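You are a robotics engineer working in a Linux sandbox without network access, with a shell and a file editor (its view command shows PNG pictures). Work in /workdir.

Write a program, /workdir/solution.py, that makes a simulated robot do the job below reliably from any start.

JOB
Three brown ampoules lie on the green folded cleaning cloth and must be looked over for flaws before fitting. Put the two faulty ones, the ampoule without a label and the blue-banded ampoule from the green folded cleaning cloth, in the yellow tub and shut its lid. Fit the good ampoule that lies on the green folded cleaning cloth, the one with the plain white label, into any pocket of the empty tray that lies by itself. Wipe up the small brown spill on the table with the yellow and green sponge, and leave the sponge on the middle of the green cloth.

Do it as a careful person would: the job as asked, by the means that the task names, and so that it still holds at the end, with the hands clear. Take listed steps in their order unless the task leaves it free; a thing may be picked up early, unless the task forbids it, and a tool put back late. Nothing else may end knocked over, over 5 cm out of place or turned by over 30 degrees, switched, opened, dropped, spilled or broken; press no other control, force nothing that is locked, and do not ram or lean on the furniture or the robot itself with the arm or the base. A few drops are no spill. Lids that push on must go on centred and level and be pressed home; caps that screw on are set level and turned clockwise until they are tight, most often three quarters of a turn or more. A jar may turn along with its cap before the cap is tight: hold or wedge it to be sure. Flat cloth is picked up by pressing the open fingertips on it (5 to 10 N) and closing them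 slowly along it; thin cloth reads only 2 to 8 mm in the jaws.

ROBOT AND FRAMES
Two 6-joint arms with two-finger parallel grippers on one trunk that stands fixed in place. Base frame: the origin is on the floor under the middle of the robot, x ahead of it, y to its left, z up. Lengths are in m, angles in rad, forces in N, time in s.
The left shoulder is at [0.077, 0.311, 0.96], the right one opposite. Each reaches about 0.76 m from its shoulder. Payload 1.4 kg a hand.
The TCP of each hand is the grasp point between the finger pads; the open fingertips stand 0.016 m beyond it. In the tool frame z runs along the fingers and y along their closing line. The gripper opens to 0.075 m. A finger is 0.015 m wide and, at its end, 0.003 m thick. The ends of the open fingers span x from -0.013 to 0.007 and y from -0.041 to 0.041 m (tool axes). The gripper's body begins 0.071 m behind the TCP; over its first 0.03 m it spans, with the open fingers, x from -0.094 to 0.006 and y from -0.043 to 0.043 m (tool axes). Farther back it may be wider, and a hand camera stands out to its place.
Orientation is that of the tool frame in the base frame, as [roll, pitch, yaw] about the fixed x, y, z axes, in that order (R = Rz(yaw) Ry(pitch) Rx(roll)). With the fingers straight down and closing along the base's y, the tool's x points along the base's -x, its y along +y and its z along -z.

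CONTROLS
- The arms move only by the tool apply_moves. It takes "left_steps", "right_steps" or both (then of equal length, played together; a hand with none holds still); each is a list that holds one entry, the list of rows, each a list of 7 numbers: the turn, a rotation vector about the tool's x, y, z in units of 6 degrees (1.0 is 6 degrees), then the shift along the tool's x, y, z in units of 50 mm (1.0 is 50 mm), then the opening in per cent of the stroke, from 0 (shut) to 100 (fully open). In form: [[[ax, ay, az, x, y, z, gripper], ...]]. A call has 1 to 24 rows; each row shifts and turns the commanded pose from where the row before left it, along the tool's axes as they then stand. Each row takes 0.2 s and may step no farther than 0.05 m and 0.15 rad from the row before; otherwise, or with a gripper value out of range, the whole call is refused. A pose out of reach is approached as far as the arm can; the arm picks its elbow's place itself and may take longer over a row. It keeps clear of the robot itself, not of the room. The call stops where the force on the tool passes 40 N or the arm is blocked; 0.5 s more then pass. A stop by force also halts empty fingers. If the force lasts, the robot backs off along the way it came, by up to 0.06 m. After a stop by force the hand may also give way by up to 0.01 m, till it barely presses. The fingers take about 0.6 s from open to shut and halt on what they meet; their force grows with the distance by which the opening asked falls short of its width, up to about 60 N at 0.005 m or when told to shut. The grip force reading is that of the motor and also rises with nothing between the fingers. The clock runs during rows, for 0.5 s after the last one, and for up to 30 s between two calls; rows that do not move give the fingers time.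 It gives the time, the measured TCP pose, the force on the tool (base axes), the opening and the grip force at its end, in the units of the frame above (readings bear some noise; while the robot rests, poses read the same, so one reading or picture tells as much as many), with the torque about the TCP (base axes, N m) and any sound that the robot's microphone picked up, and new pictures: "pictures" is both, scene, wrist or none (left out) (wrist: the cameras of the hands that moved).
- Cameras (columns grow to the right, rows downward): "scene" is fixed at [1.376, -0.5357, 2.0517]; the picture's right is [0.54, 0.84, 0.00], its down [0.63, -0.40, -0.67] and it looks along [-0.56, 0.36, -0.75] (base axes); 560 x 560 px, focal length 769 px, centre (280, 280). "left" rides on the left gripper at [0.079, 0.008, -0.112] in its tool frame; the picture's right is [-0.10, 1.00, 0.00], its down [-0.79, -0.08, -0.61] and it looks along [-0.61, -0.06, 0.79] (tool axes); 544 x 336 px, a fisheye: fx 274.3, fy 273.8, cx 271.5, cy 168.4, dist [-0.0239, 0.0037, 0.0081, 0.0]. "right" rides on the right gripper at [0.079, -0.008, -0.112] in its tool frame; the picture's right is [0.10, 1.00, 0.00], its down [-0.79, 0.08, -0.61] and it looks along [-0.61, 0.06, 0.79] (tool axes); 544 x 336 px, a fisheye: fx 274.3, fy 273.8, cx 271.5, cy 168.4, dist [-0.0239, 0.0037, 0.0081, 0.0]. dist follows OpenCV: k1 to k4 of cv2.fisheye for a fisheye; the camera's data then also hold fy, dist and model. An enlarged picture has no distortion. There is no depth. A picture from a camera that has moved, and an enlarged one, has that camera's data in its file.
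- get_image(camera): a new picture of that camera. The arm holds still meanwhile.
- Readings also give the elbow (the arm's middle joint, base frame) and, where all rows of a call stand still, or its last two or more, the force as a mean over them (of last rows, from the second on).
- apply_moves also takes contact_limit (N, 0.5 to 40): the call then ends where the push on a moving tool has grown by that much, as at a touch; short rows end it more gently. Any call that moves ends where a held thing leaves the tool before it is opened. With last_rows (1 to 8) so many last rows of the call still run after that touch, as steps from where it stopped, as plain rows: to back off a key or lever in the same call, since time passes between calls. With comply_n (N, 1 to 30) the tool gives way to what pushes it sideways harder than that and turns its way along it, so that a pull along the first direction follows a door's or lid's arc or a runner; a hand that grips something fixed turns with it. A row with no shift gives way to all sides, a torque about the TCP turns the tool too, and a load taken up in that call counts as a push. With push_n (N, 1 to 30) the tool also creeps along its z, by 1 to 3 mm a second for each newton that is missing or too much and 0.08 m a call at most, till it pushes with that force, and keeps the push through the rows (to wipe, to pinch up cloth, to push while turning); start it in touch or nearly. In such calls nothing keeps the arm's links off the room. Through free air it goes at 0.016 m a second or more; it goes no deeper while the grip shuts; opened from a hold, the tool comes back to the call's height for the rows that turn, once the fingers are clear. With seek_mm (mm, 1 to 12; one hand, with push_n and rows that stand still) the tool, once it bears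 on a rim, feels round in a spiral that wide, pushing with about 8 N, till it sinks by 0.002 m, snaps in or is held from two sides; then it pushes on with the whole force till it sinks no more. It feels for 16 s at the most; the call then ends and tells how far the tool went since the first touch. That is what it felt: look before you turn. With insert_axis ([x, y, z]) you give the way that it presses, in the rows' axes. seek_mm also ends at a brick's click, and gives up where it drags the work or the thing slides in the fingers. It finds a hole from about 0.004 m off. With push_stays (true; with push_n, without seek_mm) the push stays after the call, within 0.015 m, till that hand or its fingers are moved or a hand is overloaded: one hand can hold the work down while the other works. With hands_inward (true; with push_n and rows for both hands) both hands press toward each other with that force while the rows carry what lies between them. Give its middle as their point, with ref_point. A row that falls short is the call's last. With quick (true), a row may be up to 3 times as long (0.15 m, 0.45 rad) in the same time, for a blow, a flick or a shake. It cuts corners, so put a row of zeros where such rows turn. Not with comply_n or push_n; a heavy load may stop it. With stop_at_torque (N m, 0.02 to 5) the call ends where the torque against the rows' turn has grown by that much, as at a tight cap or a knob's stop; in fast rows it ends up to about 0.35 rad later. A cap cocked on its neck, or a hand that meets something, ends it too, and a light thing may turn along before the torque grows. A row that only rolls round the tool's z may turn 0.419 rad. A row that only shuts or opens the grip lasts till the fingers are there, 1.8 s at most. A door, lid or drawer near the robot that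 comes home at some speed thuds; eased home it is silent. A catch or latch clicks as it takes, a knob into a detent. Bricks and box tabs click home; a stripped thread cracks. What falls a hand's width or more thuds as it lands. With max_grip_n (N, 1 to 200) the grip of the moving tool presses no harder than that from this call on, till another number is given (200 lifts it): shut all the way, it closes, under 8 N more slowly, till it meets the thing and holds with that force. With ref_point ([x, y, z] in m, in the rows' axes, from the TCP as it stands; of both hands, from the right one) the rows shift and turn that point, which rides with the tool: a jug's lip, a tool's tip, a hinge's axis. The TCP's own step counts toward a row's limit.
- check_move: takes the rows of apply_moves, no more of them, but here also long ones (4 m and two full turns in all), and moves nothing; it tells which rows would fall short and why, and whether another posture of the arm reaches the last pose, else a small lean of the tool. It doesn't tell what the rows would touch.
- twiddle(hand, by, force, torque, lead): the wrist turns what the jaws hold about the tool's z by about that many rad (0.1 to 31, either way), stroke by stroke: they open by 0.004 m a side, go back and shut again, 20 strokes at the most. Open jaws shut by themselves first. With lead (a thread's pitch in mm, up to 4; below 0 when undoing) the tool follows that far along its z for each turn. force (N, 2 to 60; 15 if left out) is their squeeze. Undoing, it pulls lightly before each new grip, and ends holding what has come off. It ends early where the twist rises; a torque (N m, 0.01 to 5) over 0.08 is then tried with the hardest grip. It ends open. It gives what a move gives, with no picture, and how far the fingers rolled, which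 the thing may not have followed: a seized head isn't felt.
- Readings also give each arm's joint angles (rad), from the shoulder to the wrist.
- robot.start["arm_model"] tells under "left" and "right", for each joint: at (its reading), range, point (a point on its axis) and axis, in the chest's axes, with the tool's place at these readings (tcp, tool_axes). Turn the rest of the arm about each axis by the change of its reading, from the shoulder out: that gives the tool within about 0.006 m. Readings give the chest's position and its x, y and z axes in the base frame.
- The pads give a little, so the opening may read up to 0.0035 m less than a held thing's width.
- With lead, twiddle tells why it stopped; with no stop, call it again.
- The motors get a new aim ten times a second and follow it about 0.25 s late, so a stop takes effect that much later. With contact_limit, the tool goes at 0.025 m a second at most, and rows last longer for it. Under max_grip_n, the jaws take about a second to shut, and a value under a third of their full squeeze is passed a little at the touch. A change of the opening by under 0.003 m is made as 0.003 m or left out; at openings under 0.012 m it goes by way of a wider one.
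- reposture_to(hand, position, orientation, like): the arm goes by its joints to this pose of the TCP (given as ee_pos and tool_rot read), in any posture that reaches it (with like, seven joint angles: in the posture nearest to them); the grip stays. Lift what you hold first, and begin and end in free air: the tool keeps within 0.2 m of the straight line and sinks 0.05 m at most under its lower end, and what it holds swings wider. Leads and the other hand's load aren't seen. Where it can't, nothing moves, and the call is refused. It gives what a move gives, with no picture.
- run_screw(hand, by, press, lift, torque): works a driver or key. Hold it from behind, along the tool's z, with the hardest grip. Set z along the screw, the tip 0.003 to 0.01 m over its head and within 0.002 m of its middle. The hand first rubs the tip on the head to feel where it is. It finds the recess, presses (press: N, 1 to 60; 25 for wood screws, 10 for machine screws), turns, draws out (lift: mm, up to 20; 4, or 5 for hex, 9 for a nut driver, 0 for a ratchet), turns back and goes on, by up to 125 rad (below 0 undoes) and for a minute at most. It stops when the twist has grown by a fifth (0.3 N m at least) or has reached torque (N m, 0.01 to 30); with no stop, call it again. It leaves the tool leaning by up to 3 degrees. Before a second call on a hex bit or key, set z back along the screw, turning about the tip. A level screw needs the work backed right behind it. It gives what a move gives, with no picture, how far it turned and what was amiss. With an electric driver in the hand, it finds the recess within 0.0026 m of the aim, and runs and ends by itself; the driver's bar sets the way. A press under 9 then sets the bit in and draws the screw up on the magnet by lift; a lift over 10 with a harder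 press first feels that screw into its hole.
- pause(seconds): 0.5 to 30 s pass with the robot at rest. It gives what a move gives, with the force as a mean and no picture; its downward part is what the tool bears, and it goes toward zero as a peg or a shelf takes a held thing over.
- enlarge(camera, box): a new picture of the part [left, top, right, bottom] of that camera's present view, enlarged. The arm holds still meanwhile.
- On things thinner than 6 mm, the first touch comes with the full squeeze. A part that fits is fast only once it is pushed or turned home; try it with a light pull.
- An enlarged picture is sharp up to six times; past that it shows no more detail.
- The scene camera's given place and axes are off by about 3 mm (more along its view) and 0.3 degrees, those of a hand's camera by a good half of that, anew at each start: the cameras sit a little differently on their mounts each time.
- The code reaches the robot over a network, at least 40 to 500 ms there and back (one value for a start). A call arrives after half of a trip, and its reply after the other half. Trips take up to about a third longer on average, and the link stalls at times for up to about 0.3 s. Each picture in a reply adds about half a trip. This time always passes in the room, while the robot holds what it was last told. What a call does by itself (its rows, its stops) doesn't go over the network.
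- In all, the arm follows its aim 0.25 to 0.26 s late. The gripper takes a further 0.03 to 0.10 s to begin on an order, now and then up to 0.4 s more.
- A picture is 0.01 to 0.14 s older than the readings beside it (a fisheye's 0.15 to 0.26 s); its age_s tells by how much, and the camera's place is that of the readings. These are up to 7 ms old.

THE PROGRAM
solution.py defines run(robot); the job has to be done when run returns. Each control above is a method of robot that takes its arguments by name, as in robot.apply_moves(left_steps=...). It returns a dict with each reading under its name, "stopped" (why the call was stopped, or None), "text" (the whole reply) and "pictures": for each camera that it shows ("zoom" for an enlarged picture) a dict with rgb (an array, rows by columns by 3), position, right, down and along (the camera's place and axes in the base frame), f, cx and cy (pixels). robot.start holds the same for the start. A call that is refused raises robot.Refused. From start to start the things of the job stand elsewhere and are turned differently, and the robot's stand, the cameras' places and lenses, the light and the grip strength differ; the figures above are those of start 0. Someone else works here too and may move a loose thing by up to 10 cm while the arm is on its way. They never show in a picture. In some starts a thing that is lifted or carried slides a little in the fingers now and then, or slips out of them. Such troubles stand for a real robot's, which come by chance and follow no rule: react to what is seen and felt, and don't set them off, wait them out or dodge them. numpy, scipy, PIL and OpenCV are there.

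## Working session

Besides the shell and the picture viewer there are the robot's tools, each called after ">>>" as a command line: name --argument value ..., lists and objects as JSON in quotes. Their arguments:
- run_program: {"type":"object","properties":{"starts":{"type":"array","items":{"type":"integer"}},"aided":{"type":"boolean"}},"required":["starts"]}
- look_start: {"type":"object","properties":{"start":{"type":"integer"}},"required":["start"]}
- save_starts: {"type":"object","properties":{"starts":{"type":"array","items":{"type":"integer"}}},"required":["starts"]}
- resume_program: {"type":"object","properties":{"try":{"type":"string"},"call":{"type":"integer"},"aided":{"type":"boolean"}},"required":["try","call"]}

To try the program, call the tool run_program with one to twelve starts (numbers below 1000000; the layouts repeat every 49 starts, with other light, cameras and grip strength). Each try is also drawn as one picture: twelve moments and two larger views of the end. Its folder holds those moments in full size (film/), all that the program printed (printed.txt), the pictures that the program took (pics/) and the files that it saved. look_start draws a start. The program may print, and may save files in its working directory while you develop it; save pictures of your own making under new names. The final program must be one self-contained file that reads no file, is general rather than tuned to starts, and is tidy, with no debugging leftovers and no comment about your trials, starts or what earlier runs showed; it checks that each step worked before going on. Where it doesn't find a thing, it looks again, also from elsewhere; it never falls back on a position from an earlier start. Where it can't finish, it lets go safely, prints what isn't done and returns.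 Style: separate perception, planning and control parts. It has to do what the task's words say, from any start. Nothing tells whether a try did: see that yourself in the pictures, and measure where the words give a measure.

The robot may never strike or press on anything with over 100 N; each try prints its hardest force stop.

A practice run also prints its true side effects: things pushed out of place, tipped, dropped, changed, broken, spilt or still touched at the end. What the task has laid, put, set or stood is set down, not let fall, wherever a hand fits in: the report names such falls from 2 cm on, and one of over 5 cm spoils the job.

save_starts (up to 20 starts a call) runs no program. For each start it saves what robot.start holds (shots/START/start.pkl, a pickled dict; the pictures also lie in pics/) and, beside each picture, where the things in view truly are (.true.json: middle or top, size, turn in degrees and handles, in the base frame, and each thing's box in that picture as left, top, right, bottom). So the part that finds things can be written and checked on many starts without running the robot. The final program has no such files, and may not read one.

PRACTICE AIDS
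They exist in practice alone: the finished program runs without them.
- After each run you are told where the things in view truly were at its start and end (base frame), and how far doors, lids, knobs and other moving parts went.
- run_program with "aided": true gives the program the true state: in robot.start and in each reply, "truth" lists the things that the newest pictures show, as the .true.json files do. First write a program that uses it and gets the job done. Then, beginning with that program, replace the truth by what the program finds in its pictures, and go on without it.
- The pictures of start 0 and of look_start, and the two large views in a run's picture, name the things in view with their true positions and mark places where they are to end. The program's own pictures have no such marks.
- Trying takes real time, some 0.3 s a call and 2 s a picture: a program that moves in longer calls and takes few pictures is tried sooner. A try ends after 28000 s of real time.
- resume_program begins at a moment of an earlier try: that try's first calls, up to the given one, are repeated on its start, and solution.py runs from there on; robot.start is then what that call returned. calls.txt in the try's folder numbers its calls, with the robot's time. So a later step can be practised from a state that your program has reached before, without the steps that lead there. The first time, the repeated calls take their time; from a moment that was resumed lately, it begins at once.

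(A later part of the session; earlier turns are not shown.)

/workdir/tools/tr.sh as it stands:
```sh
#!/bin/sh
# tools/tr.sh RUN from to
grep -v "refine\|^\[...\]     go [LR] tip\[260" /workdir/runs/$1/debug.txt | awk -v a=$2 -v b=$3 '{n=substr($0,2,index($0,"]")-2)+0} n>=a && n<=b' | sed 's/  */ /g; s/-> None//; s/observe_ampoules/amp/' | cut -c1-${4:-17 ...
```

>>> run_program --starts '[98042,147656,197275,246924,296571,346211,395853,445491,495143,544777,594400,644034]'

```text
start 98042: the program ran to its end; ended at 393 s after 259 calls; force stops 0; side effects: none; picture: runs/029_start98042/film.png
truly, at the start (base frame, m): unlabelled ampoule middle [0.496, 0.17, 0.745], turned -90.0 degrees; yellow reject tub top [0.664, -0.129, 0.723], turned 31.0 degrees; blue-banded ampoule middle [0.496, 0.12, 0.745], turned -90.0 degrees; reject tub lid middle [0.628, -0.069, 0.856], turned to 120.2 degrees (shut 0.0, open 125.0); ampoule middle [0.496, 0.065, 0.745], turned -90.0 degrees; empty ampoule tray top [0.44, -0.08, 0.721], turned -90.0 degrees; sponge middle [0.601, -0.282, 0.736]; folded cleaning cloth middle [0.49, 0.12, 0.73], turned -90.0 degrees; empty ampoule tray middle [0.44, -0.08, 0.723], turned -90.0 degrees; long carton flap middle [0.646, 0.578, 0.874], turned to 128.0 degrees (shut 0.0, open 170.0); short carton flap middle [0.514, 0.741, 0.824], turned to 3.9 degrees (shut 0.0, open 170.0)
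truly, at the end (base frame, m): yellow reject tub top [0.664, -0.13, 0.723], turned 31.0 degrees; reject tub lid middle [0.666, -0.132, 0.817], turned to -0.0 degrees (shut 0.0, open 125.0); ampoule middle [0.44, -0.086, 0.726], turned 90.0 degrees; empty ampoule tray top [0.441, -0.08, 0.721], turned -90.0 degrees; sponge middle [0.485, 0.126, 0.756]; folded cleaning cloth middle [0.491, 0.119, 0.73], turned -90.0 degrees
truly, parts that move: reject tub lid turns from 0 (shut) to 125 (open) degrees: 120.2 at the start, -0 to 120.2 on the way, -0 at the end; long carton flap turns from 0 (shut) to 170 (open) degrees: 128 at the start, 128 to 128 on the way, 128 at the end; short carton flap turns from 0 (shut) to 170 (open) degrees: 3.9 at the start, 3.9 to 3.9 on the way, 3.9 at the end; carton side panel turns from 86 (shut) to 0 (open) degrees: 86 at the start, 86 to 86 on the way, 86 at the end; carton front panel turns from 86 (shut) to 0 (open) degrees: 86 at the start, 86 to 86 on the way, 86 at the end; carton end flap turns from 0 (shut) to 92 (open) degrees: 90 at the start, 0 to 90 on the way, 90 at the end; carton end flap turns from 0 (shut) to 92 (open) degrees: 90 at the start, 90 to 90 on the way, 90 at the end; carton end flap turns from 0 (shut) to 92 (open) degrees: 90 at the start, 90 to 90 on the way, 90 at the end
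done: find the things
done: put the ampoule without a label in the tub
done: put the blue-banded ampoule in the tub
done: shut the tub's lid
done: fit the good ampoule into the tray
done: wipe up the spill
done: leave the sponge on the middle of the cloth
done: clear the hands

start 147656: the program ran to its end; ended at 375 s after 249 calls; force stops 0; side effects: none; picture: runs/029_start147656/film.png
truly, at the start (base frame, m): unlabelled ampoule middle [0.496, 0.27, 0.745], turned -90.0 degrees; yellow reject tub top [0.674, -0.088, 0.723], turned 28.0 degrees; blue-banded ampoule middle [0.496, 0.22, 0.745], turned -90.0 degrees; reject tub lid middle [0.641, -0.026, 0.856], turned to 120.2 degrees (shut 0.0, open 125.0); ampoule middle [0.496, 0.165, 0.745], turned -90.0 degrees; empty ampoule tray top [0.44, 0.02, 0.721], turned -90.0 degrees; sponge middle [0.567, -0.266, 0.736]; folded cleaning cloth middle [0.49, 0.22, 0.73], turned -90.0 degrees; empty ampoule tray middle [0.44, 0.02, 0.723], turned -90.0 degrees
truly, at the end (base frame, m): yellow reject tub top [0.675, -0.089, 0.723], turned 28.0 degrees; reject tub lid middle [0.676, -0.091, 0.817], turned to -0.0 degrees (shut 0.0, open 125.0); ampoule middle [0.435, 0.016, 0.726], turned -91.0 degrees; empty ampoule tray top [0.437, 0.022, 0.721], turned -91.0 degrees; sponge middle [0.497, 0.214, 0.756]; folded cleaning cloth middle [0.491, 0.217, 0.73], turned -90.0 degrees
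truly, parts that move: reject tub lid turns from 0 (shut) to 125 (open) degrees: 120.2 at the start, -0 to 120.6 on the way, -0 at the end; carton side panel turns from 86 (shut) to 0 (open) degrees: 86 at the start, 86 to 86 on the way, 86 at the end; carton front panel turns from 86 (shut) to 0 (open) degrees: 86 at the start, 1.2 to 86 on the way, 1.2 at the end; carton end flap turns from 0 (shut) to 92 (open) degrees: 90 at the start, 90 to 90 on the way, 90 at the end; carton end flap turns from 0 (shut) to 92 (open) degrees: 90 at the start, 90 to 90 on the way, 90 at the end; carton end flap turns from 0 (shut) to 92 (open) degrees: 90 at the start, 0 to 90 on the way, 90 at the end; carton side panel turns from 86 (shut) to 0 (open) degrees: 86 at the start, 86 to 86 on the way, 86 at the end; carton side panel turns from 86 (shut) to 0 (open) degrees: 86 at the start, 86 to 86 on the way, 86 at the end
done: find the things
done: put the ampoule without a label in the tub
done: put the blue-banded ampoule in the tub
done: shut the tub's lid
done: fit the good ampoule into the tray
done: wipe up the spill
done: leave the sponge on the middle of the cloth
done: clear the hands

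start 197275: the program ran to its end; ended at 317 s after 223 calls; force stops 0; side effects: none; picture: runs/029_start197275/film.png
truly, at the start (base frame, m): unlabelled ampoule middle [0.446, 0.22, 0.745], turned -90.0 degrees; blue-banded ampoule middle [0.446, 0.17, 0.745], turned -90.0 degrees; reject tub lid middle [0.561, -0.107, 0.856], turned to 120.2 degrees (shut 0.0, open 125.0); ampoule middle [0.446, 0.115, 0.745], turned -90.0 degrees; empty ampoule tray top [0.39, -0.03, 0.721], turned -90.0 degrees; sponge middle [0.466, -0.34, 0.736]; folded cleaning cloth middle [0.44, 0.17, 0.73], turned -90.0 degrees; empty ampoule tray middle [0.39, -0.03, 0.723], turned -90.0 degrees; yellow reject tub middle [0.49, -0.1, 0.767], turned -95.0 degrees; long carton flap middle [0.596, 0.628, 0.874], turned to 128.0 degrees (shut 0.0, open 170.0); short carton flap middle [0.464, 0.791, 0.824], turned to 3.9 degrees (shut 0.0, open 170.0)
truly, at the end (base frame, m): yellow reject tub top [0.49, -0.098, 0.723], turned -95.0 degrees; reject tub lid middle [0.487, -0.098, 0.817], turned to -0.0 degrees (shut 0.0, open 125.0); ampoule middle [0.39, -0.038, 0.726], turned -90.0 degrees; empty ampoule tray top [0.39, -0.032, 0.721], turned -90.0 degrees; sponge middle [0.449, 0.17, 0.756]; folded cleaning cloth middle [0.444, 0.171, 0.73], turned -90.0 degrees; long carton flap middle [0.596, 0.628, 0.874], turned to 128.0 degrees (shut 0.0, open 170.0); carton side panel middle [0.605, -0.432, 0.73], turned to 1.2 degrees (shut 86.0, open 0.0)
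truly, parts that move: reject tub lid turns from 0 (shut) to 125 (open) degrees: 120.2 at the start, -0 to 120.2 on the way, -0 at the end; long carton flap turns from 0 (shut) to 170 (open) degrees: 128 at the start, 128 to 128 on the way, 128 at the end; short carton flap turns from 0 (shut) to 170 (open) degrees: 3.9 at the start, 3.9 to 3.9 on the way, 3.9 at the end; carton side panel turns from 86 (shut) to 0 (open) degrees: 1.2 at the start, 1.2 to 86 on the way, 1.2 at the end; carton side panel turns from 86 (shut) to 0 (open) degrees: 1.2 at the start, 1.2 to 1.2 on the way, 1.2 at the end; carton end flap turns from 0 (shut) to 92 (open) degrees: 0 at the start, 0 to 0 on the way, 0 at the end; carton front panel turns from 86 (shut) to 0 (open) degrees: 1.2 at the start, 1.2 to 86 on the way, 1.2 at the end; carton side panel turns from 86 (shut) to 0 (open) degrees: 1.2 at the start, 1.2 to 1.2 on the way, 1.2 at the end
done: find the things
done: put the ampoule without a label in the tub
done: put the blue-banded ampoule in the tub
done: shut the tub's lid
done: fit the good ampoule into the tray
done: wipe up the spill
done: leave the sponge on the middle of the cloth
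done: clear the hands

start 246924: the program ran to its end; ended at 401 s after 256 calls; force stops 0; side effects: none; picture: runs/029_start246924/film.png
truly, at the start (base frame, m): unlabelled ampoule middle [0.396, 0.22, 0.745], turned -90.0 degrees; blue-banded ampoule middle [0.396, 0.17, 0.745], turned -90.0 degrees; reject tub lid middle [0.655, -0.032, 0.856], turned to 120.2 degrees (shut 0.0, open 125.0); ampoule middle [0.396, 0.115, 0.745], turned -90.0 degrees; empty ampoule tray top [0.34, -0.03, 0.721], turned -90.0 degrees; sponge middle [0.548, -0.211, 0.736]; folded cleaning cloth middle [0.39, 0.17, 0.73], turned -90.0 degrees; empty ampoule tray middle [0.34, -0.03, 0.723], turned -90.0 degrees; long carton flap middle [0.546, 0.628, 0.874], turned to 128.0 degrees (shut 0.0, open 170.0); yellow reject tub middle [0.584, -0.04, 0.767], turned -84.0 degrees; short carton flap middle [0.414, 0.791, 0.824], turned to 3.9 degrees (shut 0.0, open 170.0); ampoule middle [0.508, 0.715, 0.782], turned -106.0 degrees
truly, at the end (base frame, m): yellow reject tub top [0.584, -0.046, 0.723], turned -85.0 degrees; reject tub lid middle [0.581, -0.046, 0.817], turned to -0.0 degrees (shut 0.0, open 125.0); ampoule middle [0.335, -0.033, 0.726], turned -93.0 degrees; empty ampoule tray top [0.334, -0.026, 0.721], turned -92.0 degrees; sponge middle [0.393, 0.171, 0.756]; folded cleaning cloth middle [0.393, 0.168, 0.73], turned -90.0 degrees; long carton flap middle [0.546, 0.628, 0.874], turned to 128.0 degrees (shut 0.0, open 170.0); carton side panel middle [0.555, -0.432, 0.73], turned to 1.2 degrees (shut 86.0, open 0.0); carton front panel middle [0.587, -0.44, 0.738], turned to 1.2 degrees (shut 86.0, open 0.0)
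truly, parts that move: reject tub lid turns from 0 (shut) to 125 (open) degrees: 120.2 at the start, -0 to 120.2 on the way, -0 at the end; long carton flap turns from 0 (shut) to 170 (open) degrees: 128 at the start, 128 to 128 on the way, 128 at the end; short carton flap turns from 0 (shut) to 170 (open) degrees: 3.9 at the start, 3.9 to 3.9 on the way, 3.9 at the end; carton side panel turns from 86 (shut) to 0 (open) degrees: 1.2 at the start, 1.2 to 86 on the way, 1.2 at the end; carton end flap turns from 0 (shut) to 92 (open) degrees: 90 at the start, 0 to 90 on the way, 0 at the end; carton front panel turns from 86 (shut) to 0 (open) degrees: 1.2 at the start, 1.2 to 86 on the way, 1.2 at the end; carton end flap turns from 0 (shut) to 92 (open) degrees: 90 at the start, 90 to 90 on the way, 90 at the end; carton end flap turns from 0 (shut) to 92 (open) degrees: 90 at the start, 90 to 90 on the way, 90 at the end
done: find the things
done: put the ampoule without a label in the tub
done: put the blue-banded ampoule in the tub
done: shut the tub's lid
done: fit the good ampoule into the tray
done: wipe up the spill
done: leave the sponge on the middle of the cloth
done: clear the hands

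start 296571: the program ran to its end; ended at 407 s after 278 calls; force stops 0; side effects: none; picture: runs/029_start296571/film.png
truly, at the start (base frame, m): unlabelled ampoule middle [0.396, 0.22, 0.745], turned -90.0 degrees; blue-banded ampoule middle [0.396, 0.17, 0.745], turned -90.0 degrees; reject tub lid middle [0.62, -0.001, 0.856], turned to 120.2 degrees (shut 0.0, open 125.0); ampoule middle [0.396, 0.115, 0.745], turned -90.0 degrees; empty ampoule tray top [0.34, -0.03, 0.721], turned -90.0 degrees; sponge middle [0.549, -0.202, 0.736]; folded cleaning cloth middle [0.39, 0.17, 0.73], turned -90.0 degrees; empty ampoule tray middle [0.34, -0.03, 0.723], turned -90.0 degrees; yellow reject tub middle [0.55, -0.011, 0.767], turned -82.0 degrees
truly, at the end (base frame, m): yellow reject tub top [0.55, -0.013, 0.723], turned -82.0 degrees; reject tub lid middle [0.547, -0.013, 0.817], turned to -0.0 degrees (shut 0.0, open 125.0); ampoule middle [0.334, -0.016, 0.726], turned -90.0 degrees; empty ampoule tray top [0.335, -0.023, 0.721], turned -91.0 degrees; sponge middle [0.39, 0.167, 0.756]; folded cleaning cloth middle [0.391, 0.167, 0.73], turned -90.0 degrees; carton side panel middle [0.555, -0.432, 0.73], turned to 1.2 degrees (shut 86.0, open 0.0); carton end flap middle [0.567, -0.521, 0.721], turned to 90.0 degrees (shut 0.0, open 92.0); carton front panel middle [0.587, -0.44, 0.738], turned to 1.2 degrees (shut 86.0, open 0.0)
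truly, parts that move: reject tub lid turns from 0 (shut) to 125 (open) degrees: 120.2 at the start, -0 to 120.2 on the way, -0 at the end; long carton flap turns from 0 (shut) to 170 (open) degrees: 128 at the start, 128 to 128 on the way, 128 at the end; short carton flap turns from 0 (shut) to 170 (open) degrees: 3.9 at the start, 3.9 to 3.9 on the way, 3.9 at the end; carton side panel turns from 86 (shut) to 0 (open) degrees: 1.2 at the start, 1.2 to 86 on the way, 1.2 at the end; carton end flap turns from 0 (shut) to 92 (open) degrees: 90 at the start, 0 to 90 on the way, 90 at the end; carton front panel turns from 86 (shut) to 0 (open) degrees: 1.2 at the start, 1.2 to 86 on the way, 1.2 at the end; carton end flap turns from 0 (shut) to 92 (open) degrees: 90 at the start, 90 to 90 on the way, 90 at the end; carton end flap turns from 0 (shut) to 92 (open) degrees: 90 at the start, 90 to 90 on the way, 90 at the end
done: find the things
done: put the ampoule without a label in the tub
done: put the blue-banded ampoule in the tub
done: shut the tub's lid
done: fit the good ampoule into the tray
done: wipe up the spill
done: leave the sponge on the middle of the cloth
done: clear the hands

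start 346211: the program ran to its end; ended at 360 s after 216 calls; force stops 0; side effects: none; picture: runs/029_start346211/film.png
truly, at the start (base frame, m): unlabelled ampoule middle [0.396, 0.27, 0.745], turned -90.0 degrees; blue-banded ampoule middle [0.396, 0.22, 0.745], turned -90.0 degrees; reject tub lid middle [0.651, -0.094, 0.856], turned to 120.2 degrees (shut 0.0, open 125.0); ampoule middle [0.396, 0.165, 0.745], turned -90.0 degrees; empty ampoule tray top [0.34, 0.02, 0.721], turned -90.0 degrees; sponge middle [0.597, -0.219, 0.736]; folded cleaning cloth middle [0.39, 0.22, 0.73], turned -90.0 degrees; empty ampoule tray middle [0.34, 0.02, 0.723], turned -90.0 degrees; yellow reject tub middle [0.582, -0.076, 0.767], turned -104.0 degrees
truly, at the end (base frame, m): reject tub lid middle [0.579, -0.075, 0.817], turned to -0.0 degrees (shut 0.0, open 125.0); ampoule middle [0.339, 0.027, 0.726], turned 90.0 degrees; empty ampoule tray top [0.34, 0.021, 0.721], turned -90.0 degrees; sponge middle [0.396, 0.226, 0.756]; folded cleaning cloth middle [0.392, 0.217, 0.73], turned -90.0 degrees; long carton flap middle [0.546, 0.678, 0.874], turned to 128.0 degrees (shut 0.0, open 170.0); carton side panel middle [0.555, -0.382, 0.73], turned to 1.2 degrees (shut 86.0, open 0.0); carton front panel middle [0.587, -0.39, 0.738], turned to 1.2 degrees (shut 86.0, open 0.0)
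truly, parts that move: reject tub lid turns from 0 (shut) to 125 (open) degrees: 120.2 at the start, -0 to 120.2 on the way, -0 at the end; long carton flap turns from 0 (shut) to 170 (open) degrees: 128 at the start, 128 to 140 on the way, 128 at the end; short carton flap turns from 0 (shut) to 170 (open) degrees: 3.9 at the start, 3.9 to 3.9 on the way, 3.9 at the end; carton side panel turns from 86 (shut) to 0 (open) degrees: 1.2 at the start, 1.2 to 86 on the way, 1.2 at the end; carton end flap turns from 0 (shut) to 92 (open) degrees: 90 at the start, 90 to 90 on the way, 90 at the end; carton front panel turns from 86 (shut) to 0 (open) degrees: 1.2 at the start, 1.2 to 86 on the way, 1.2 at the end; carton side panel turns from 86 (shut) to 0 (open) degrees: 1.2 at the start, 1.2 to 1.2 on the way, 1.2 at the end; carton end flap turns from 0 (shut) to 92 (open) degrees: 0 at the start, 0 to 0 on the way, 0 at the end
done: find the things
done: put the ampoule without a label in the tub
done: put the blue-banded ampoule in the tub
done: shut the tub's lid
done: fit the good ampoule into the tray
done: wipe up the spill
done: leave the sponge on the middle of the cloth
done: clear the hands

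start 395853: the program ran to its end; ended at 377 s after 244 calls; force stops 0; side effects: none; picture: runs/029_start395853/film.png
truly, at the start (base frame, m): unlabelled ampoule middle [0.496, 0.17, 0.745], turned -90.0 degrees; blue-banded ampoule middle [0.496, 0.12, 0.745], turned -90.0 degrees; reject tub lid middle [0.66, -0.108, 0.856], turned to 120.2 degrees (shut 0.0, open 125.0); ampoule middle [0.496, 0.065, 0.745], turned -90.0 degrees; empty ampoule tray top [0.44, -0.08, 0.721], turned -90.0 degrees; sponge middle [0.57, -0.252, 0.736]; folded cleaning cloth middle [0.49, 0.12, 0.73], turned -90.0 degrees; empty ampoule tray middle [0.44, -0.08, 0.723], turned -90.0 degrees; yellow reject tub middle [0.591, -0.092, 0.767], turned -103.0 degrees; long carton flap middle [0.646, 0.578, 0.874], turned to 128.0 degrees (shut 0.0, open 170.0); short carton flap middle [0.514, 0.741, 0.824], turned to 3.9 degrees (shut 0.0, open 170.0)
truly, at the end (base frame, m): reject tub lid middle [0.587, -0.09, 0.817], turned to -0.0 degrees (shut 0.0, open 125.0); ampoule middle [0.44, -0.086, 0.726], turned -89.0 degrees; empty ampoule tray top [0.44, -0.08, 0.721], turned -90.0 degrees; sponge middle [0.495, 0.12, 0.756]; folded cleaning cloth middle [0.491, 0.115, 0.73], turned -90.0 degrees; long carton flap middle [0.646, 0.578, 0.874], turned to 128.0 degrees (shut 0.0, open 170.0)
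truly, parts that move: reject tub lid turns from 0 (shut) to 125 (open) degrees: 120.2 at the start, -0 to 120.2 on the way, -0 at the end; long carton flap turns from 0 (shut) to 170 (open) degrees: 128 at the start, 128 to 128 on the way, 128 at the end; short carton flap turns from 0 (shut) to 170 (open) degrees: 3.9 at the start, 3.9 to 3.9 on the way, 3.9 at the end; carton side panel turns from 86 (shut) to 0 (open) degrees: 86 at the start, 1.2 to 86 on the way, 1.2 at the end; carton front panel turns from 86 (shut) to 0 (open) degrees: 86 at the start, 1.2 to 86 on the way, 1.2 at the end; carton end flap turns from 0 (shut) to 92 (open) degrees: 90 at the start, 90 to 90 on the way, 90 at the end; carton end flap turns from 0 (shut) to 92 (open) degrees: 90 at the start, 90 to 90 on the way, 90 at the end; carton end flap turns from 0 (shut) to 92 (open) degrees: 90 at the start, 0 to 90 on the way, 90 at the end
done: find the things
done: put the ampoule without a label in the tub
done: put the blue-banded ampoule in the tub
done: shut the tub's lid
done: fit the good ampoule into the tray
done: wipe up the spill
done: leave the sponge on the middle of the cloth
done: clear the hands

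start 445491: the program ran to its end; ended at 339 s after 205 calls; force stops 0; side effects: none; picture: runs/029_start445491/film.png
truly, at the start (base frame, m): unlabelled ampoule middle [0.396, 0.27, 0.745], turned -90.0 degrees; blue-banded ampoule middle [0.396, 0.22, 0.745], turned -90.0 degrees; reject tub lid middle [0.598, -0.033, 0.856], turned to 120.2 degrees (shut 0.0, open 125.0); ampoule middle [0.396, 0.165, 0.745], turned -90.0 degrees; empty ampoule tray top [0.34, 0.02, 0.721], turned -90.0 degrees; sponge middle [0.416, -0.303, 0.736]; folded cleaning cloth middle [0.39, 0.22, 0.73], turned -90.0 degrees; empty ampoule tray middle [0.34, 0.02, 0.723], turned -90.0 degrees; yellow reject tub middle [0.528, -0.043, 0.767], turned -82.0 degrees
truly, at the end (base frame, m): yellow reject tub top [0.529, -0.044, 0.723], turned -82.0 degrees; reject tub lid middle [0.525, -0.044, 0.817], turned to -0.0 degrees (shut 0.0, open 125.0); ampoule middle [0.34, 0.015, 0.726], turned 90.0 degrees; empty ampoule tray top [0.34, 0.021, 0.721], turned -90.0 degrees; sponge middle [0.391, 0.215, 0.756]; folded cleaning cloth middle [0.393, 0.22, 0.73], turned -90.0 degrees; long carton flap middle [0.546, 0.678, 0.874], turned to 128.0 degrees (shut 0.0, open 170.0); carton side panel middle [0.555, -0.382, 0.73], turned to 1.2 degrees (shut 86.0, open 0.0); carton front panel middle [0.587, -0.39, 0.738], turned to 1.2 degrees (shut 86.0, open 0.0)
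truly, parts that move: reject tub lid turns from 0 (shut) to 125 (open) degrees: 120.2 at the start, -0 to 120.2 on the way, -0 at the end; long carton flap turns from 0 (shut) to 170 (open) degrees: 128 at the start, 128 to 128 on the way, 128 at the end; short carton flap turns from 0 (shut) to 170 (open) degrees: 3.9 at the start, 3.9 to 3.9 on the way, 3.9 at the end; carton side panel turns from 86 (shut) to 0 (open) degrees: 1.2 at the start, 1.2 to 86 on the way, 1.2 at the end; carton end flap turns from 0 (shut) to 92 (open) degrees: 90 at the start, 0 to 90 on the way, 90 at the end; carton front panel turns from 86 (shut) to 0 (open) degrees: 1.2 at the start, 1.2 to 86 on the way, 1.2 at the end; carton end flap turns from 0 (shut) to 92 (open) degrees: 90 at the start, 90 to 90 on the way, 90 at the end; carton end flap turns from 0 (shut) to 92 (open) degrees: 90 at the start, 90 to 90 on the way, 90 at the end
done: find the things
done: put the ampoule without a label in the tub
done: put the blue-banded ampoule in the tub
done: shut the tub's lid
done: fit the good ampoule into the tray
done: wipe up the spill
done: leave the sponge on the middle of the cloth
done: clear the hands

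start 495143: the program ran to its end; ended at 330 s after 212 calls; force stops 0; side effects: none; picture: runs/029_start495143/film.png
truly, at the start (base frame, m): unlabelled ampoule middle [0.396, 0.27, 0.745], turned -90.0 degrees; yellow reject tub top [0.552, -0.006, 0.723], turned -86.0 degrees; blue-banded ampoule middle [0.396, 0.22, 0.745], turned -90.0 degrees; reject tub lid middle [0.622, -0.001, 0.856], turned to 120.2 degrees (shut 0.0, open 125.0); ampoule middle [0.396, 0.165, 0.745], turned -90.0 degrees; empty ampoule tray top [0.34, 0.02, 0.721], turned -90.0 degrees; sponge middle [0.55, -0.202, 0.736]; folded cleaning cloth middle [0.39, 0.22, 0.73], turned -90.0 degrees; empty ampoule tray middle [0.34, 0.02, 0.723], turned -90.0 degrees; yellow reject tub middle [0.551, -0.006, 0.767], turned -86.0 degrees
truly, at the end (base frame, m): yellow reject tub top [0.549, -0.006, 0.723], turned -85.0 degrees; reject tub lid middle [0.546, -0.007, 0.817], turned to -0.0 degrees (shut 0.0, open 125.0); ampoule middle [0.34, 0.023, 0.726], turned 90.0 degrees; empty ampoule tray top [0.34, 0.016, 0.721], turned -90.0 degrees; sponge middle [0.389, 0.223, 0.756]; folded cleaning cloth middle [0.39, 0.216, 0.73], turned -90.0 degrees; long carton flap middle [0.546, 0.678, 0.874], turned to 128.0 degrees (shut 0.0, open 170.0); carton side panel middle [0.555, -0.382, 0.73], turned to 1.2 degrees (shut 86.0, open 0.0); carton end flap middle [0.567, -0.471, 0.721], turned to 90.0 degrees (shut 0.0, open 92.0); carton front panel middle [0.587, -0.39, 0.738], turned to 1.2 degrees (shut 86.0, open 0.0)
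truly, parts that move: reject tub lid turns from 0 (shut) to 125 (open) degrees: 120.2 at the start, -0 to 120.2 on the way, -0 at the end; long carton flap turns from 0 (shut) to 170 (open) degrees: 128 at the start, 128 to 128 on the way, 128 at the end; short carton flap turns from 0 (shut) to 170 (open) degrees: 3.9 at the start, 3.9 to 3.9 on the way, 3.9 at the end; carton side panel turns from 86 (shut) to 0 (open) degrees: 1.2 at the start, 1.2 to 86 on the way, 1.2 at the end; carton end flap turns from 0 (shut) to 92 (open) degrees: 90 at the start, 0 to 90 on the way, 90 at the end; carton front panel turns from 86 (shut) to 0 (open) degrees: 1.2 at the start, 1.2 to 86 on the way, 1.2 at the end; carton end flap turns from 0 (shut) to 92 (open) degrees: 90 at the start, 90 to 90 on the way, 90 at the end; carton end flap turns from 0 (shut) to 92 (open) degrees: 90 at the start, 90 to 90 on the way, 90 at the end
done: find the things
done: put the ampoule without a label in the tub
done: put the blue-banded ampoule in the tub
done: shut the tub's lid
done: fit the good ampoule into the tray
done: wipe up the spill
done: leave the sponge on the middle of the cloth
done: clear the hands

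start 544777: the program ran to its end; ended at 776 s after 517 calls; force stops 0; side effects: sponge tipped; sponge was laid on the spill, not wiped over it; picture: runs/029_start544777/film.png
truly, at the start (base frame, m): unlabelled ampoule middle [0.496, 0.22, 0.745], turned -90.0 degrees; blue-banded ampoule middle [0.496, 0.17, 0.745], turned -90.0 degrees; reject tub lid middle [0.586, 0.034, 0.856], turned to 120.2 degrees (shut 0.0, open 125.0); ampoule middle [0.496, 0.115, 0.745], turned -90.0 degrees; empty ampoule tray top [0.44, -0.03, 0.721], turned -90.0 degrees; sponge middle [0.688, -0.294, 0.736]; folded cleaning cloth middle [0.49, 0.17, 0.73], turned -90.0 degrees; empty ampoule tray middle [0.44, -0.03, 0.723], turned -90.0 degrees; yellow reject tub middle [0.583, -0.037, 0.767], turned -3.0 degrees; long carton flap middle [0.646, 0.628, 0.874], turned to 128.0 degrees (shut 0.0, open 170.0)
truly, at the end (base frame, m): yellow reject tub top [0.583, -0.037, 0.723], turned -3.0 degrees; reject tub lid middle [0.583, -0.04, 0.817], turned to -0.0 degrees (shut 0.0, open 125.0); ampoule middle [0.441, -0.038, 0.726], turned -90.0 degrees; empty ampoule tray top [0.44, -0.031, 0.721], turned -90.0 degrees; sponge middle [0.594, -0.299, 0.736]; folded cleaning cloth middle [0.49, 0.168, 0.73], turned -90.0 degrees; long carton flap middle [0.646, 0.628, 0.874], turned to 128.0 degrees (shut 0.0, open 170.0)
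truly, parts that move: reject tub lid turns from 0 (shut) to 125 (open) degrees: 120.2 at the start, -0 to 120.2 on the way, -0 at the end; long carton flap turns from 0 (shut) to 170 (open) degrees: 128 at the start, 128 to 140 on the way, 128 at the end; carton side panel turns from 86 (shut) to 0 (open) degrees: 1.2 at the start, 1.2 to 86 on the way, 86 at the end; carton end flap turns from 0 (shut) to 92 (open) degrees: 0 at the start, 0 to 90 on the way, 90 at the end; carton front panel turns from 86 (shut) to 0 (open) degrees: 1.2 at the start, 1.2 to 86 on the way, 86 at the end; carton side panel turns from 86 (shut) to 0 (open) degrees: 86 at the start, 86 to 86 on the way, 86 at the end; carton end flap turns from 0 (shut) to 92 (open) degrees: 90 at the start, 90 to 90 on the way, 90 at the end; carton end flap turns from 0 (shut) to 92 (open) degrees: 90 at the start, 90 to 90 on the way, 90 at the end
done: find the things
done: put the ampoule without a label in the tub
done: put the blue-banded ampoule in the tub
done: shut the tub's lid
done: fit the good ampoule into the tray
  trouble: the sponge is no longer where it was
  trouble: the sponge was not found
  trouble: the sponge was not found
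  trouble: the sponge was not found
  trouble: the sponge was not found
NOT DONE: wipe up the spill (the sponge was not found)
  trouble: the sponge was not found
  trouble: the sponge was not found
  trouble: the sponge was not found
  trouble: the sponge was not found
  trouble: the sponge was not found
NOT DONE: leave the sponge on the middle of the cloth (the sponge was not found)
done: clear the hands

start 594400: the program ran to its end; ended at 568 s after 360 calls; force stops 0; side effects: sponge tipped; picture: runs/029_start594400/film.png
truly, at the start (base frame, m): unlabelled ampoule middle [0.396, 0.22, 0.745], turned -90.0 degrees; yellow reject tub top [0.463, -0.189, 0.723], turned 90.0 degrees; blue-banded ampoule middle [0.396, 0.17, 0.745], turned -90.0 degrees; reject tub lid middle [0.393, -0.189, 0.856], turned to 120.2 degrees (shut 0.0, open 125.0); ampoule middle [0.396, 0.115, 0.745], turned -90.0 degrees; empty ampoule tray top [0.34, -0.03, 0.721], turned -90.0 degrees; sponge middle [0.422, -0.356, 0.736]; folded cleaning cloth middle [0.39, 0.17, 0.73], turned -90.0 degrees; yellow reject tub middle [0.464, -0.189, 0.767], turned 90.0 degrees; empty ampoule tray middle [0.34, -0.03, 0.723], turned -90.0 degrees; long carton flap middle [0.546, 0.628, 0.874], turned to 128.0 degrees (shut 0.0, open 170.0); short carton flap middle [0.414, 0.791, 0.824], turned to 3.9 degrees (shut 0.0, open 170.0); ampoule middle [0.508, 0.715, 0.782], turned -106.0 degrees; ampoule middle [0.509, 0.728, 0.775], turned 124.0 degrees; ampoule middle [0.617, 0.366, 0.73], turned 4.0 degrees
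truly, at the end (base frame, m): yellow reject tub top [0.463, -0.189, 0.723], turned 90.0 degrees; reject tub lid middle [0.467, -0.189, 0.817], turned to -0.0 degrees (shut 0.0, open 125.0); ampoule middle [0.339, -0.034, 0.726], turned -89.0 degrees; empty ampoule tray top [0.34, -0.028, 0.721], turned -91.0 degrees; sponge middle [0.399, 0.182, 0.773]; folded cleaning cloth middle [0.38, 0.172, 0.73], turned -88.0 degrees; long carton flap middle [0.546, 0.628, 0.874], turned to 128.0 degrees (shut 0.0, open 170.0); short carton flap middle [0.414, 0.791, 0.824], turned to 3.9 degrees (shut 0.0, open 170.0); carton side panel middle [0.555, -0.432, 0.73], turned to 1.2 degrees (shut 86.0, open 0.0); carton end flap middle [0.567, -0.521, 0.721], turned to 90.0 degrees (shut 0.0, open 92.0); yellow reject tub middle [0.464, -0.189, 0.767], turned 90.0 degrees; carton front panel middle [0.587, -0.44, 0.738], turned to 1.2 degrees (shut 86.0, open 0.0); open medicine carton middle [0.587, -0.44, 0.72], turned 76.0 degrees
truly, parts that move: reject tub lid turns from 0 (shut) to 125 (open) degrees: 120.2 at the start, -0 to 120.2 on the way, -0 at the end; long carton flap turns from 0 (shut) to 170 (open) degrees: 128 at the start, 128 to 140 on the way, 128 at the end; short carton flap turns from 0 (shut) to 170 (open) degrees: 3.9 at the start, 3.9 to 3.9 on the way, 3.9 at the end; carton side panel turns from 86 (shut) to 0 (open) degrees: 1.2 at the start, 1.2 to 86 on the way, 1.2 at the end; carton end flap turns from 0 (shut) to 92 (open) degrees: 90 at the start, 0 to 90 on the way, 90 at the end; carton front panel turns from 86 (shut) to 0 (open) degrees: 1.2 at the start, 1.2 to 86 on the way, 1.2 at the end; carton side panel turns from 86 (shut) to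 0 (open) degrees: 86 at the start, 86 to 86 on the way, 86 at the end; carton side panel turns from 86 (shut) to 0 (open) degrees: 1.2 at the start, 1.2 to 1.2 on the way, 1.2 at the end
done: find the things
done: put the ampoule without a label in the tub
done: put the blue-banded ampoule in the tub
done: shut the tub's lid
done: fit the good ampoule into the tray
done: wipe up the spill
  trouble: the sponge lies off the middle of the cloth
  trouble: the grip missed the sponge
  trouble: the sponge was not found
  trouble: the sponge was not found
  trouble: the sponge was not found
NOT DONE: leave the sponge on the middle of the cloth (the sponge was not found)
done: clear the hands

start 644034: the program ran to its end; ended at 359 s after 204 calls; force stops 0; side effects: none; picture: runs/029_start644034/film.png
truly, at the start (base frame, m): unlabelled ampoule middle [0.396, 0.27, 0.745], turned -90.0 degrees; blue-banded ampoule middle [0.396, 0.22, 0.745], turned -90.0 degrees; reject tub lid middle [0.372, -0.019, 0.856], turned to 120.2 degrees (shut 0.0, open 125.0); ampoule middle [0.396, 0.165, 0.745], turned -90.0 degrees; empty ampoule tray top [0.34, 0.02, 0.721], turned -90.0 degrees; sponge middle [0.474, -0.221, 0.736]; folded cleaning cloth middle [0.39, 0.22, 0.73], turned -90.0 degrees; empty ampoule tray middle [0.34, 0.02, 0.723], turned -90.0 degrees; yellow reject tub middle [0.443, -0.024, 0.767], turned 86.0 degrees
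truly, at the end (base frame, m): yellow reject tub top [0.443, -0.023, 0.723], turned 85.0 degrees; reject tub lid middle [0.446, -0.024, 0.817], turned to -0.0 degrees (shut 0.0, open 125.0); ampoule middle [0.341, 0.027, 0.726], turned 89.0 degrees; empty ampoule tray top [0.339, 0.021, 0.721], turned -91.0 degrees; sponge middle [0.387, 0.224, 0.756]; folded cleaning cloth middle [0.393, 0.219, 0.73], turned -91.0 degrees; long carton flap middle [0.546, 0.678, 0.874], turned to 128.0 degrees (shut 0.0, open 170.0); carton side panel middle [0.555, -0.382, 0.73], turned to 1.2 degrees (shut 86.0, open 0.0); carton end flap middle [0.567, -0.471, 0.721], turned to 90.0 degrees (shut 0.0, open 92.0); carton front panel middle [0.587, -0.39, 0.738], turned to 1.2 degrees (shut 86.0, open 0.0)
truly, parts that move: reject tub lid turns from 0 (shut) to 125 (open) degrees: 120.2 at the start, -0 to 120.2 on the way, -0 at the end; long carton flap turns from 0 (shut) to 170 (open) degrees: 128 at the start, 128 to 128 on the way, 128 at the end; short carton flap turns from 0 (shut) to 170 (open) degrees: 3.9 at the start, 3.9 to 3.9 on the way, 3.9 at the end; carton side panel turns from 86 (shut) to 0 (open) degrees: 1.2 at the start, 1.2 to 86 on the way, 1.2 at the end; carton end flap turns from 0 (shut) to 92 (open) degrees: 90 at the start, 0 to 90 on the way, 90 at the end; carton front panel turns from 86 (shut) to 0 (open) degrees: 1.2 at the start, 1.2 to 86 on the way, 1.2 at the end; carton side panel turns from 86 (shut) to 0 (open) degrees: 1.2 at the start, 1.2 to 1.2 on the way, 1.2 at the end; carton end flap turns from 0 (shut) to 92 (open) degrees: 0 at the start, 0 to 0 on the way, 0 at the end
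done: find the things
done: put the ampoule without a label in the tub
done: put the blue-banded ampoule in the tub
done: shut the tub's lid
done: fit the good ampoule into the tray
done: wipe up the spill
done: leave the sponge on the middle of the cloth
done: clear the hands
```

```bash
cd /workdir; tools/tr.sh 029_start544777 0 999 170 | sed -n '/> wipe/,$p' | head -44; echo; tools/tr.sh 029_start594400 0 999 170 | sed -n '/> wipe/,$p' | head -52
```

```text
[153] > wipe 
[153] > inspect L cloth
[154] go L tip[422, 168, 878] t7  [-6.6, -0.1, -1.4]
[156] sight #37 -> {cloth[489, 166, 720] y-7, tray[439, -32, 720] y-1} 
[156] > inspect R sponge
[157] go L tip[253, 468, 992] t4  [-1.9, -1.3, -0.1]
[158] go R tip[611, -289, 852] t25  [-0.7, 1.5, -0.5]
[160] sight #38 -> {tub[587, -38, 720] y85 lid-1, sponge[680, -299, 720] y-80} 
[160] > drag_sponge 
[161] grip R 0.02  0.0202 tip[613, -287, 845] t25
[162] go R tip[680, -299, 792] t35  [2.2, -0.5, 2.3]
[169] lower R tip[680, -299, 764] t35 0.03 -> True tip[682, -299, 750] t35 F[-9.4, 0.3, 3.2]
[171] > inspect R sponge
[172] go R tip[530, -299, 866] t13  [-0.1, 1.7, 0.8]
[174] sight #39 -> {sponge[634, -308, 720] y-89} 
[174] > inspect R spill
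[175] go R tip[397, -215, 815] t7  [-1.2, 0.1, 1.0]
[177] sight #40 -> {spill[438, -211, 720] y0, tray[444, -33, 720] y-1} 
[177] > pick R sponge
[178] grip R 0.075  0.075 tip[395, -215, 817] t8
[179] go R tip[625, -291, 783] t37  [1.1, 1.3, 2.2]
[181] sight #41 -> {} 
[182] go R tip[577, -308, 805] t19  [-1.8, -0.4, -2.9]
[184] sight #42 -> {tub[592, -37, 720] y85 lid-5} 
[184] PRINT trouble: the sponge is no longer where it was
[184] > recover 
[185] > wipe 
[185] > inspect L cloth
[186] go R tip[254, -476, 990] t6  [-3.1, 1.6, 0.0]
[187] go L tip[428, 185, 878] t7  [-1.5, -1.0, -3.3]
[189] sight #43 -> {cloth[487, 165, 720] y-7, tray[437, -33, 720] y-1} 
[189] > inspect R sponge
[190] go L tip[253, 468, 993] t4  [-2.0, -3.4, -1.9]
[191] go R tip[564, -307, 860] t19  [3.6, 0.8, 1.3]
[193] sight #44 -> {tub[589, -43, 720] y85 lid-8} 
[194] sight #45 -> {cloth[506, 175, 720] y0} 
[194] sight #45 -> {tub[585, -32, 720] y87 lid-0} 
[194] sight #45 -> {} 
[194] sight #45 -> {} 
[195] go R tip[532, -365, 908] t19  [-2.9, 0.3, -2.2]
[197] sight #46 -> {spill[441, -220, 720] y0} 
[198] sight #47 -> {cloth[506, 175, 720] y0} 
[198] sight #47 -> {tub[585, -32, 720] y87 lid-0} 
[198] sight #47 -> {} 

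[162] > wipe 
[162] > inspect L cloth
[163] go L tip[327, 180, 878] t7  [-2.2, 2.1, 0.6]
[165] sight #37 -> {cloth[394, 182, 720] y0, tray[347, -17, 720] y-1} 
[165] > inspect R sponge
[166] go L tip[244, 482, 997] t3  [-1.5, 3.0, 3.0]
[167] go R tip[384, -338, 872] t7  [-2.1, -0.6, -3.4]
[169] sight #38 -> {spill[350, -207, 720] y0, tub[471, -192, 720] y-180 lid-1, sponge[428, -358, 720] y-62} 
[169] > inspect R spill
[170] go R tip[314, -218, 815] t7  [-1.2, -1.7, 0.2]
[172] sight #39 -> {spill[344, -195, 720] y0, tray[351, -23, 720] y-1, sponge[429, -353, 720] y-62} 
[172] > pick R sponge
[173] grip R 0.075  0.0745 tip[313, -220, 815] t7
[174] go R tip[426, -347, 783] t30  [1.5, -0.7, -0.8]
[176] sight #40 -> {sponge[429, -359, 720] y-62} 
[185] lower R tip[433, -367, 731] t30 0.03 -> True tip[434, -368, 715] t30 F[-1.4, -0.8, 9.3]
[187] grip R 0 9  0.0497 tip[433, -367, 722] t30
[188] opening (0.022, 0.047)
[189] go R tip[360, -256, 762] t30  [-3.6, -0.7, -3.4]
[201] lower R tip[360, -256, 739] t30 0.036 -> True tip[362, -256, 715] t31 F[-6.0, -1.2, 16.5]
[202] opening (0.022, 0.03)
[206] go R tip[359, -354, 821] t7  [-0.9, 0.1, -0.9]
[208] spill_left #41 -> (0, [344.3, -195.5, 720.0], False) 
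[209] go R tip[262, -103, 778] t7  [-2.0, -2.0, -2.0]
[211] spill_left #42 -> (0, [344.3, -195.5, 720.0], True) 
[211] PRINT done: wipe up the spill
[211] > rest_sponge 
[212] sight #43 -> {cloth[410, 180, 720] y0} 
[212] sight #43 -> {tub[469, -181, 720] y-180 lid-2} 
[212] sight #43 -> {tray[348, -20, 720] y-1} 
[212] > lay R Plan(0.0)
[213] go R tip[399, 190, 782] t30  [-0.2, -1.7, -0.3]
[221] lower R tip[399, 190, 757] t30 0.033 -> True tip[400, 193, 747] t31 F[-5.8, -7.7, 2.2]
[223] grip R 0.075  0.0751 tip[400, 193, 748] t31
[224] > inspect L sponge
[226] go R tip[259, -476, 986] t6  [-0.4, 1.3, 0.0]
[227] go L tip[349, 201, 892] t7  [-1.7, 0.2, -1.8]
[229] sight #44 -> {cloth[394, 184, 720] y0, tray[343, -16, 720] y-1, sponge[406, 200, 740] y61} 
[229] PRINT trouble: the sponge lies off the middle of the cloth
[229] > recover 
[230] > rest_sponge 
[230] > inspect L sponge
[231] go L tip[360, 213, 892] t7  [1.0, 1.6, -1.3]
[233] sight #45 -> {cloth[391, 186, 720] y0, tray[343, -14, 720] y-0, sponge[405, 202, 740] y61} 
[233] > inspect L sponge
[233] go L tip[359, 215, 892] t7  [1.9, -1.0, -0.8]
[234] sight #46 -> {cloth[391, 186, 720] y0, tray[343, -13, 720] y-0, sponge[405, 202, 740] y61} 
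[234] > pick L sponge
[235] grip L 0.075  0.0748 tip[361, 214, 891] t7
[236] go L tip[400, 193, 806] t18  [-3.3, 1.8, -3.3]
[238] sight #47 -> {cloth[386, 182, 720] y0, sponge[397, 191, 740] y60} 
[249] lower L tip[397, 191, 751] t18 0.03 -> True tip[397, 192, 736] t18 F[0.5, -2.1, 11.0]
```

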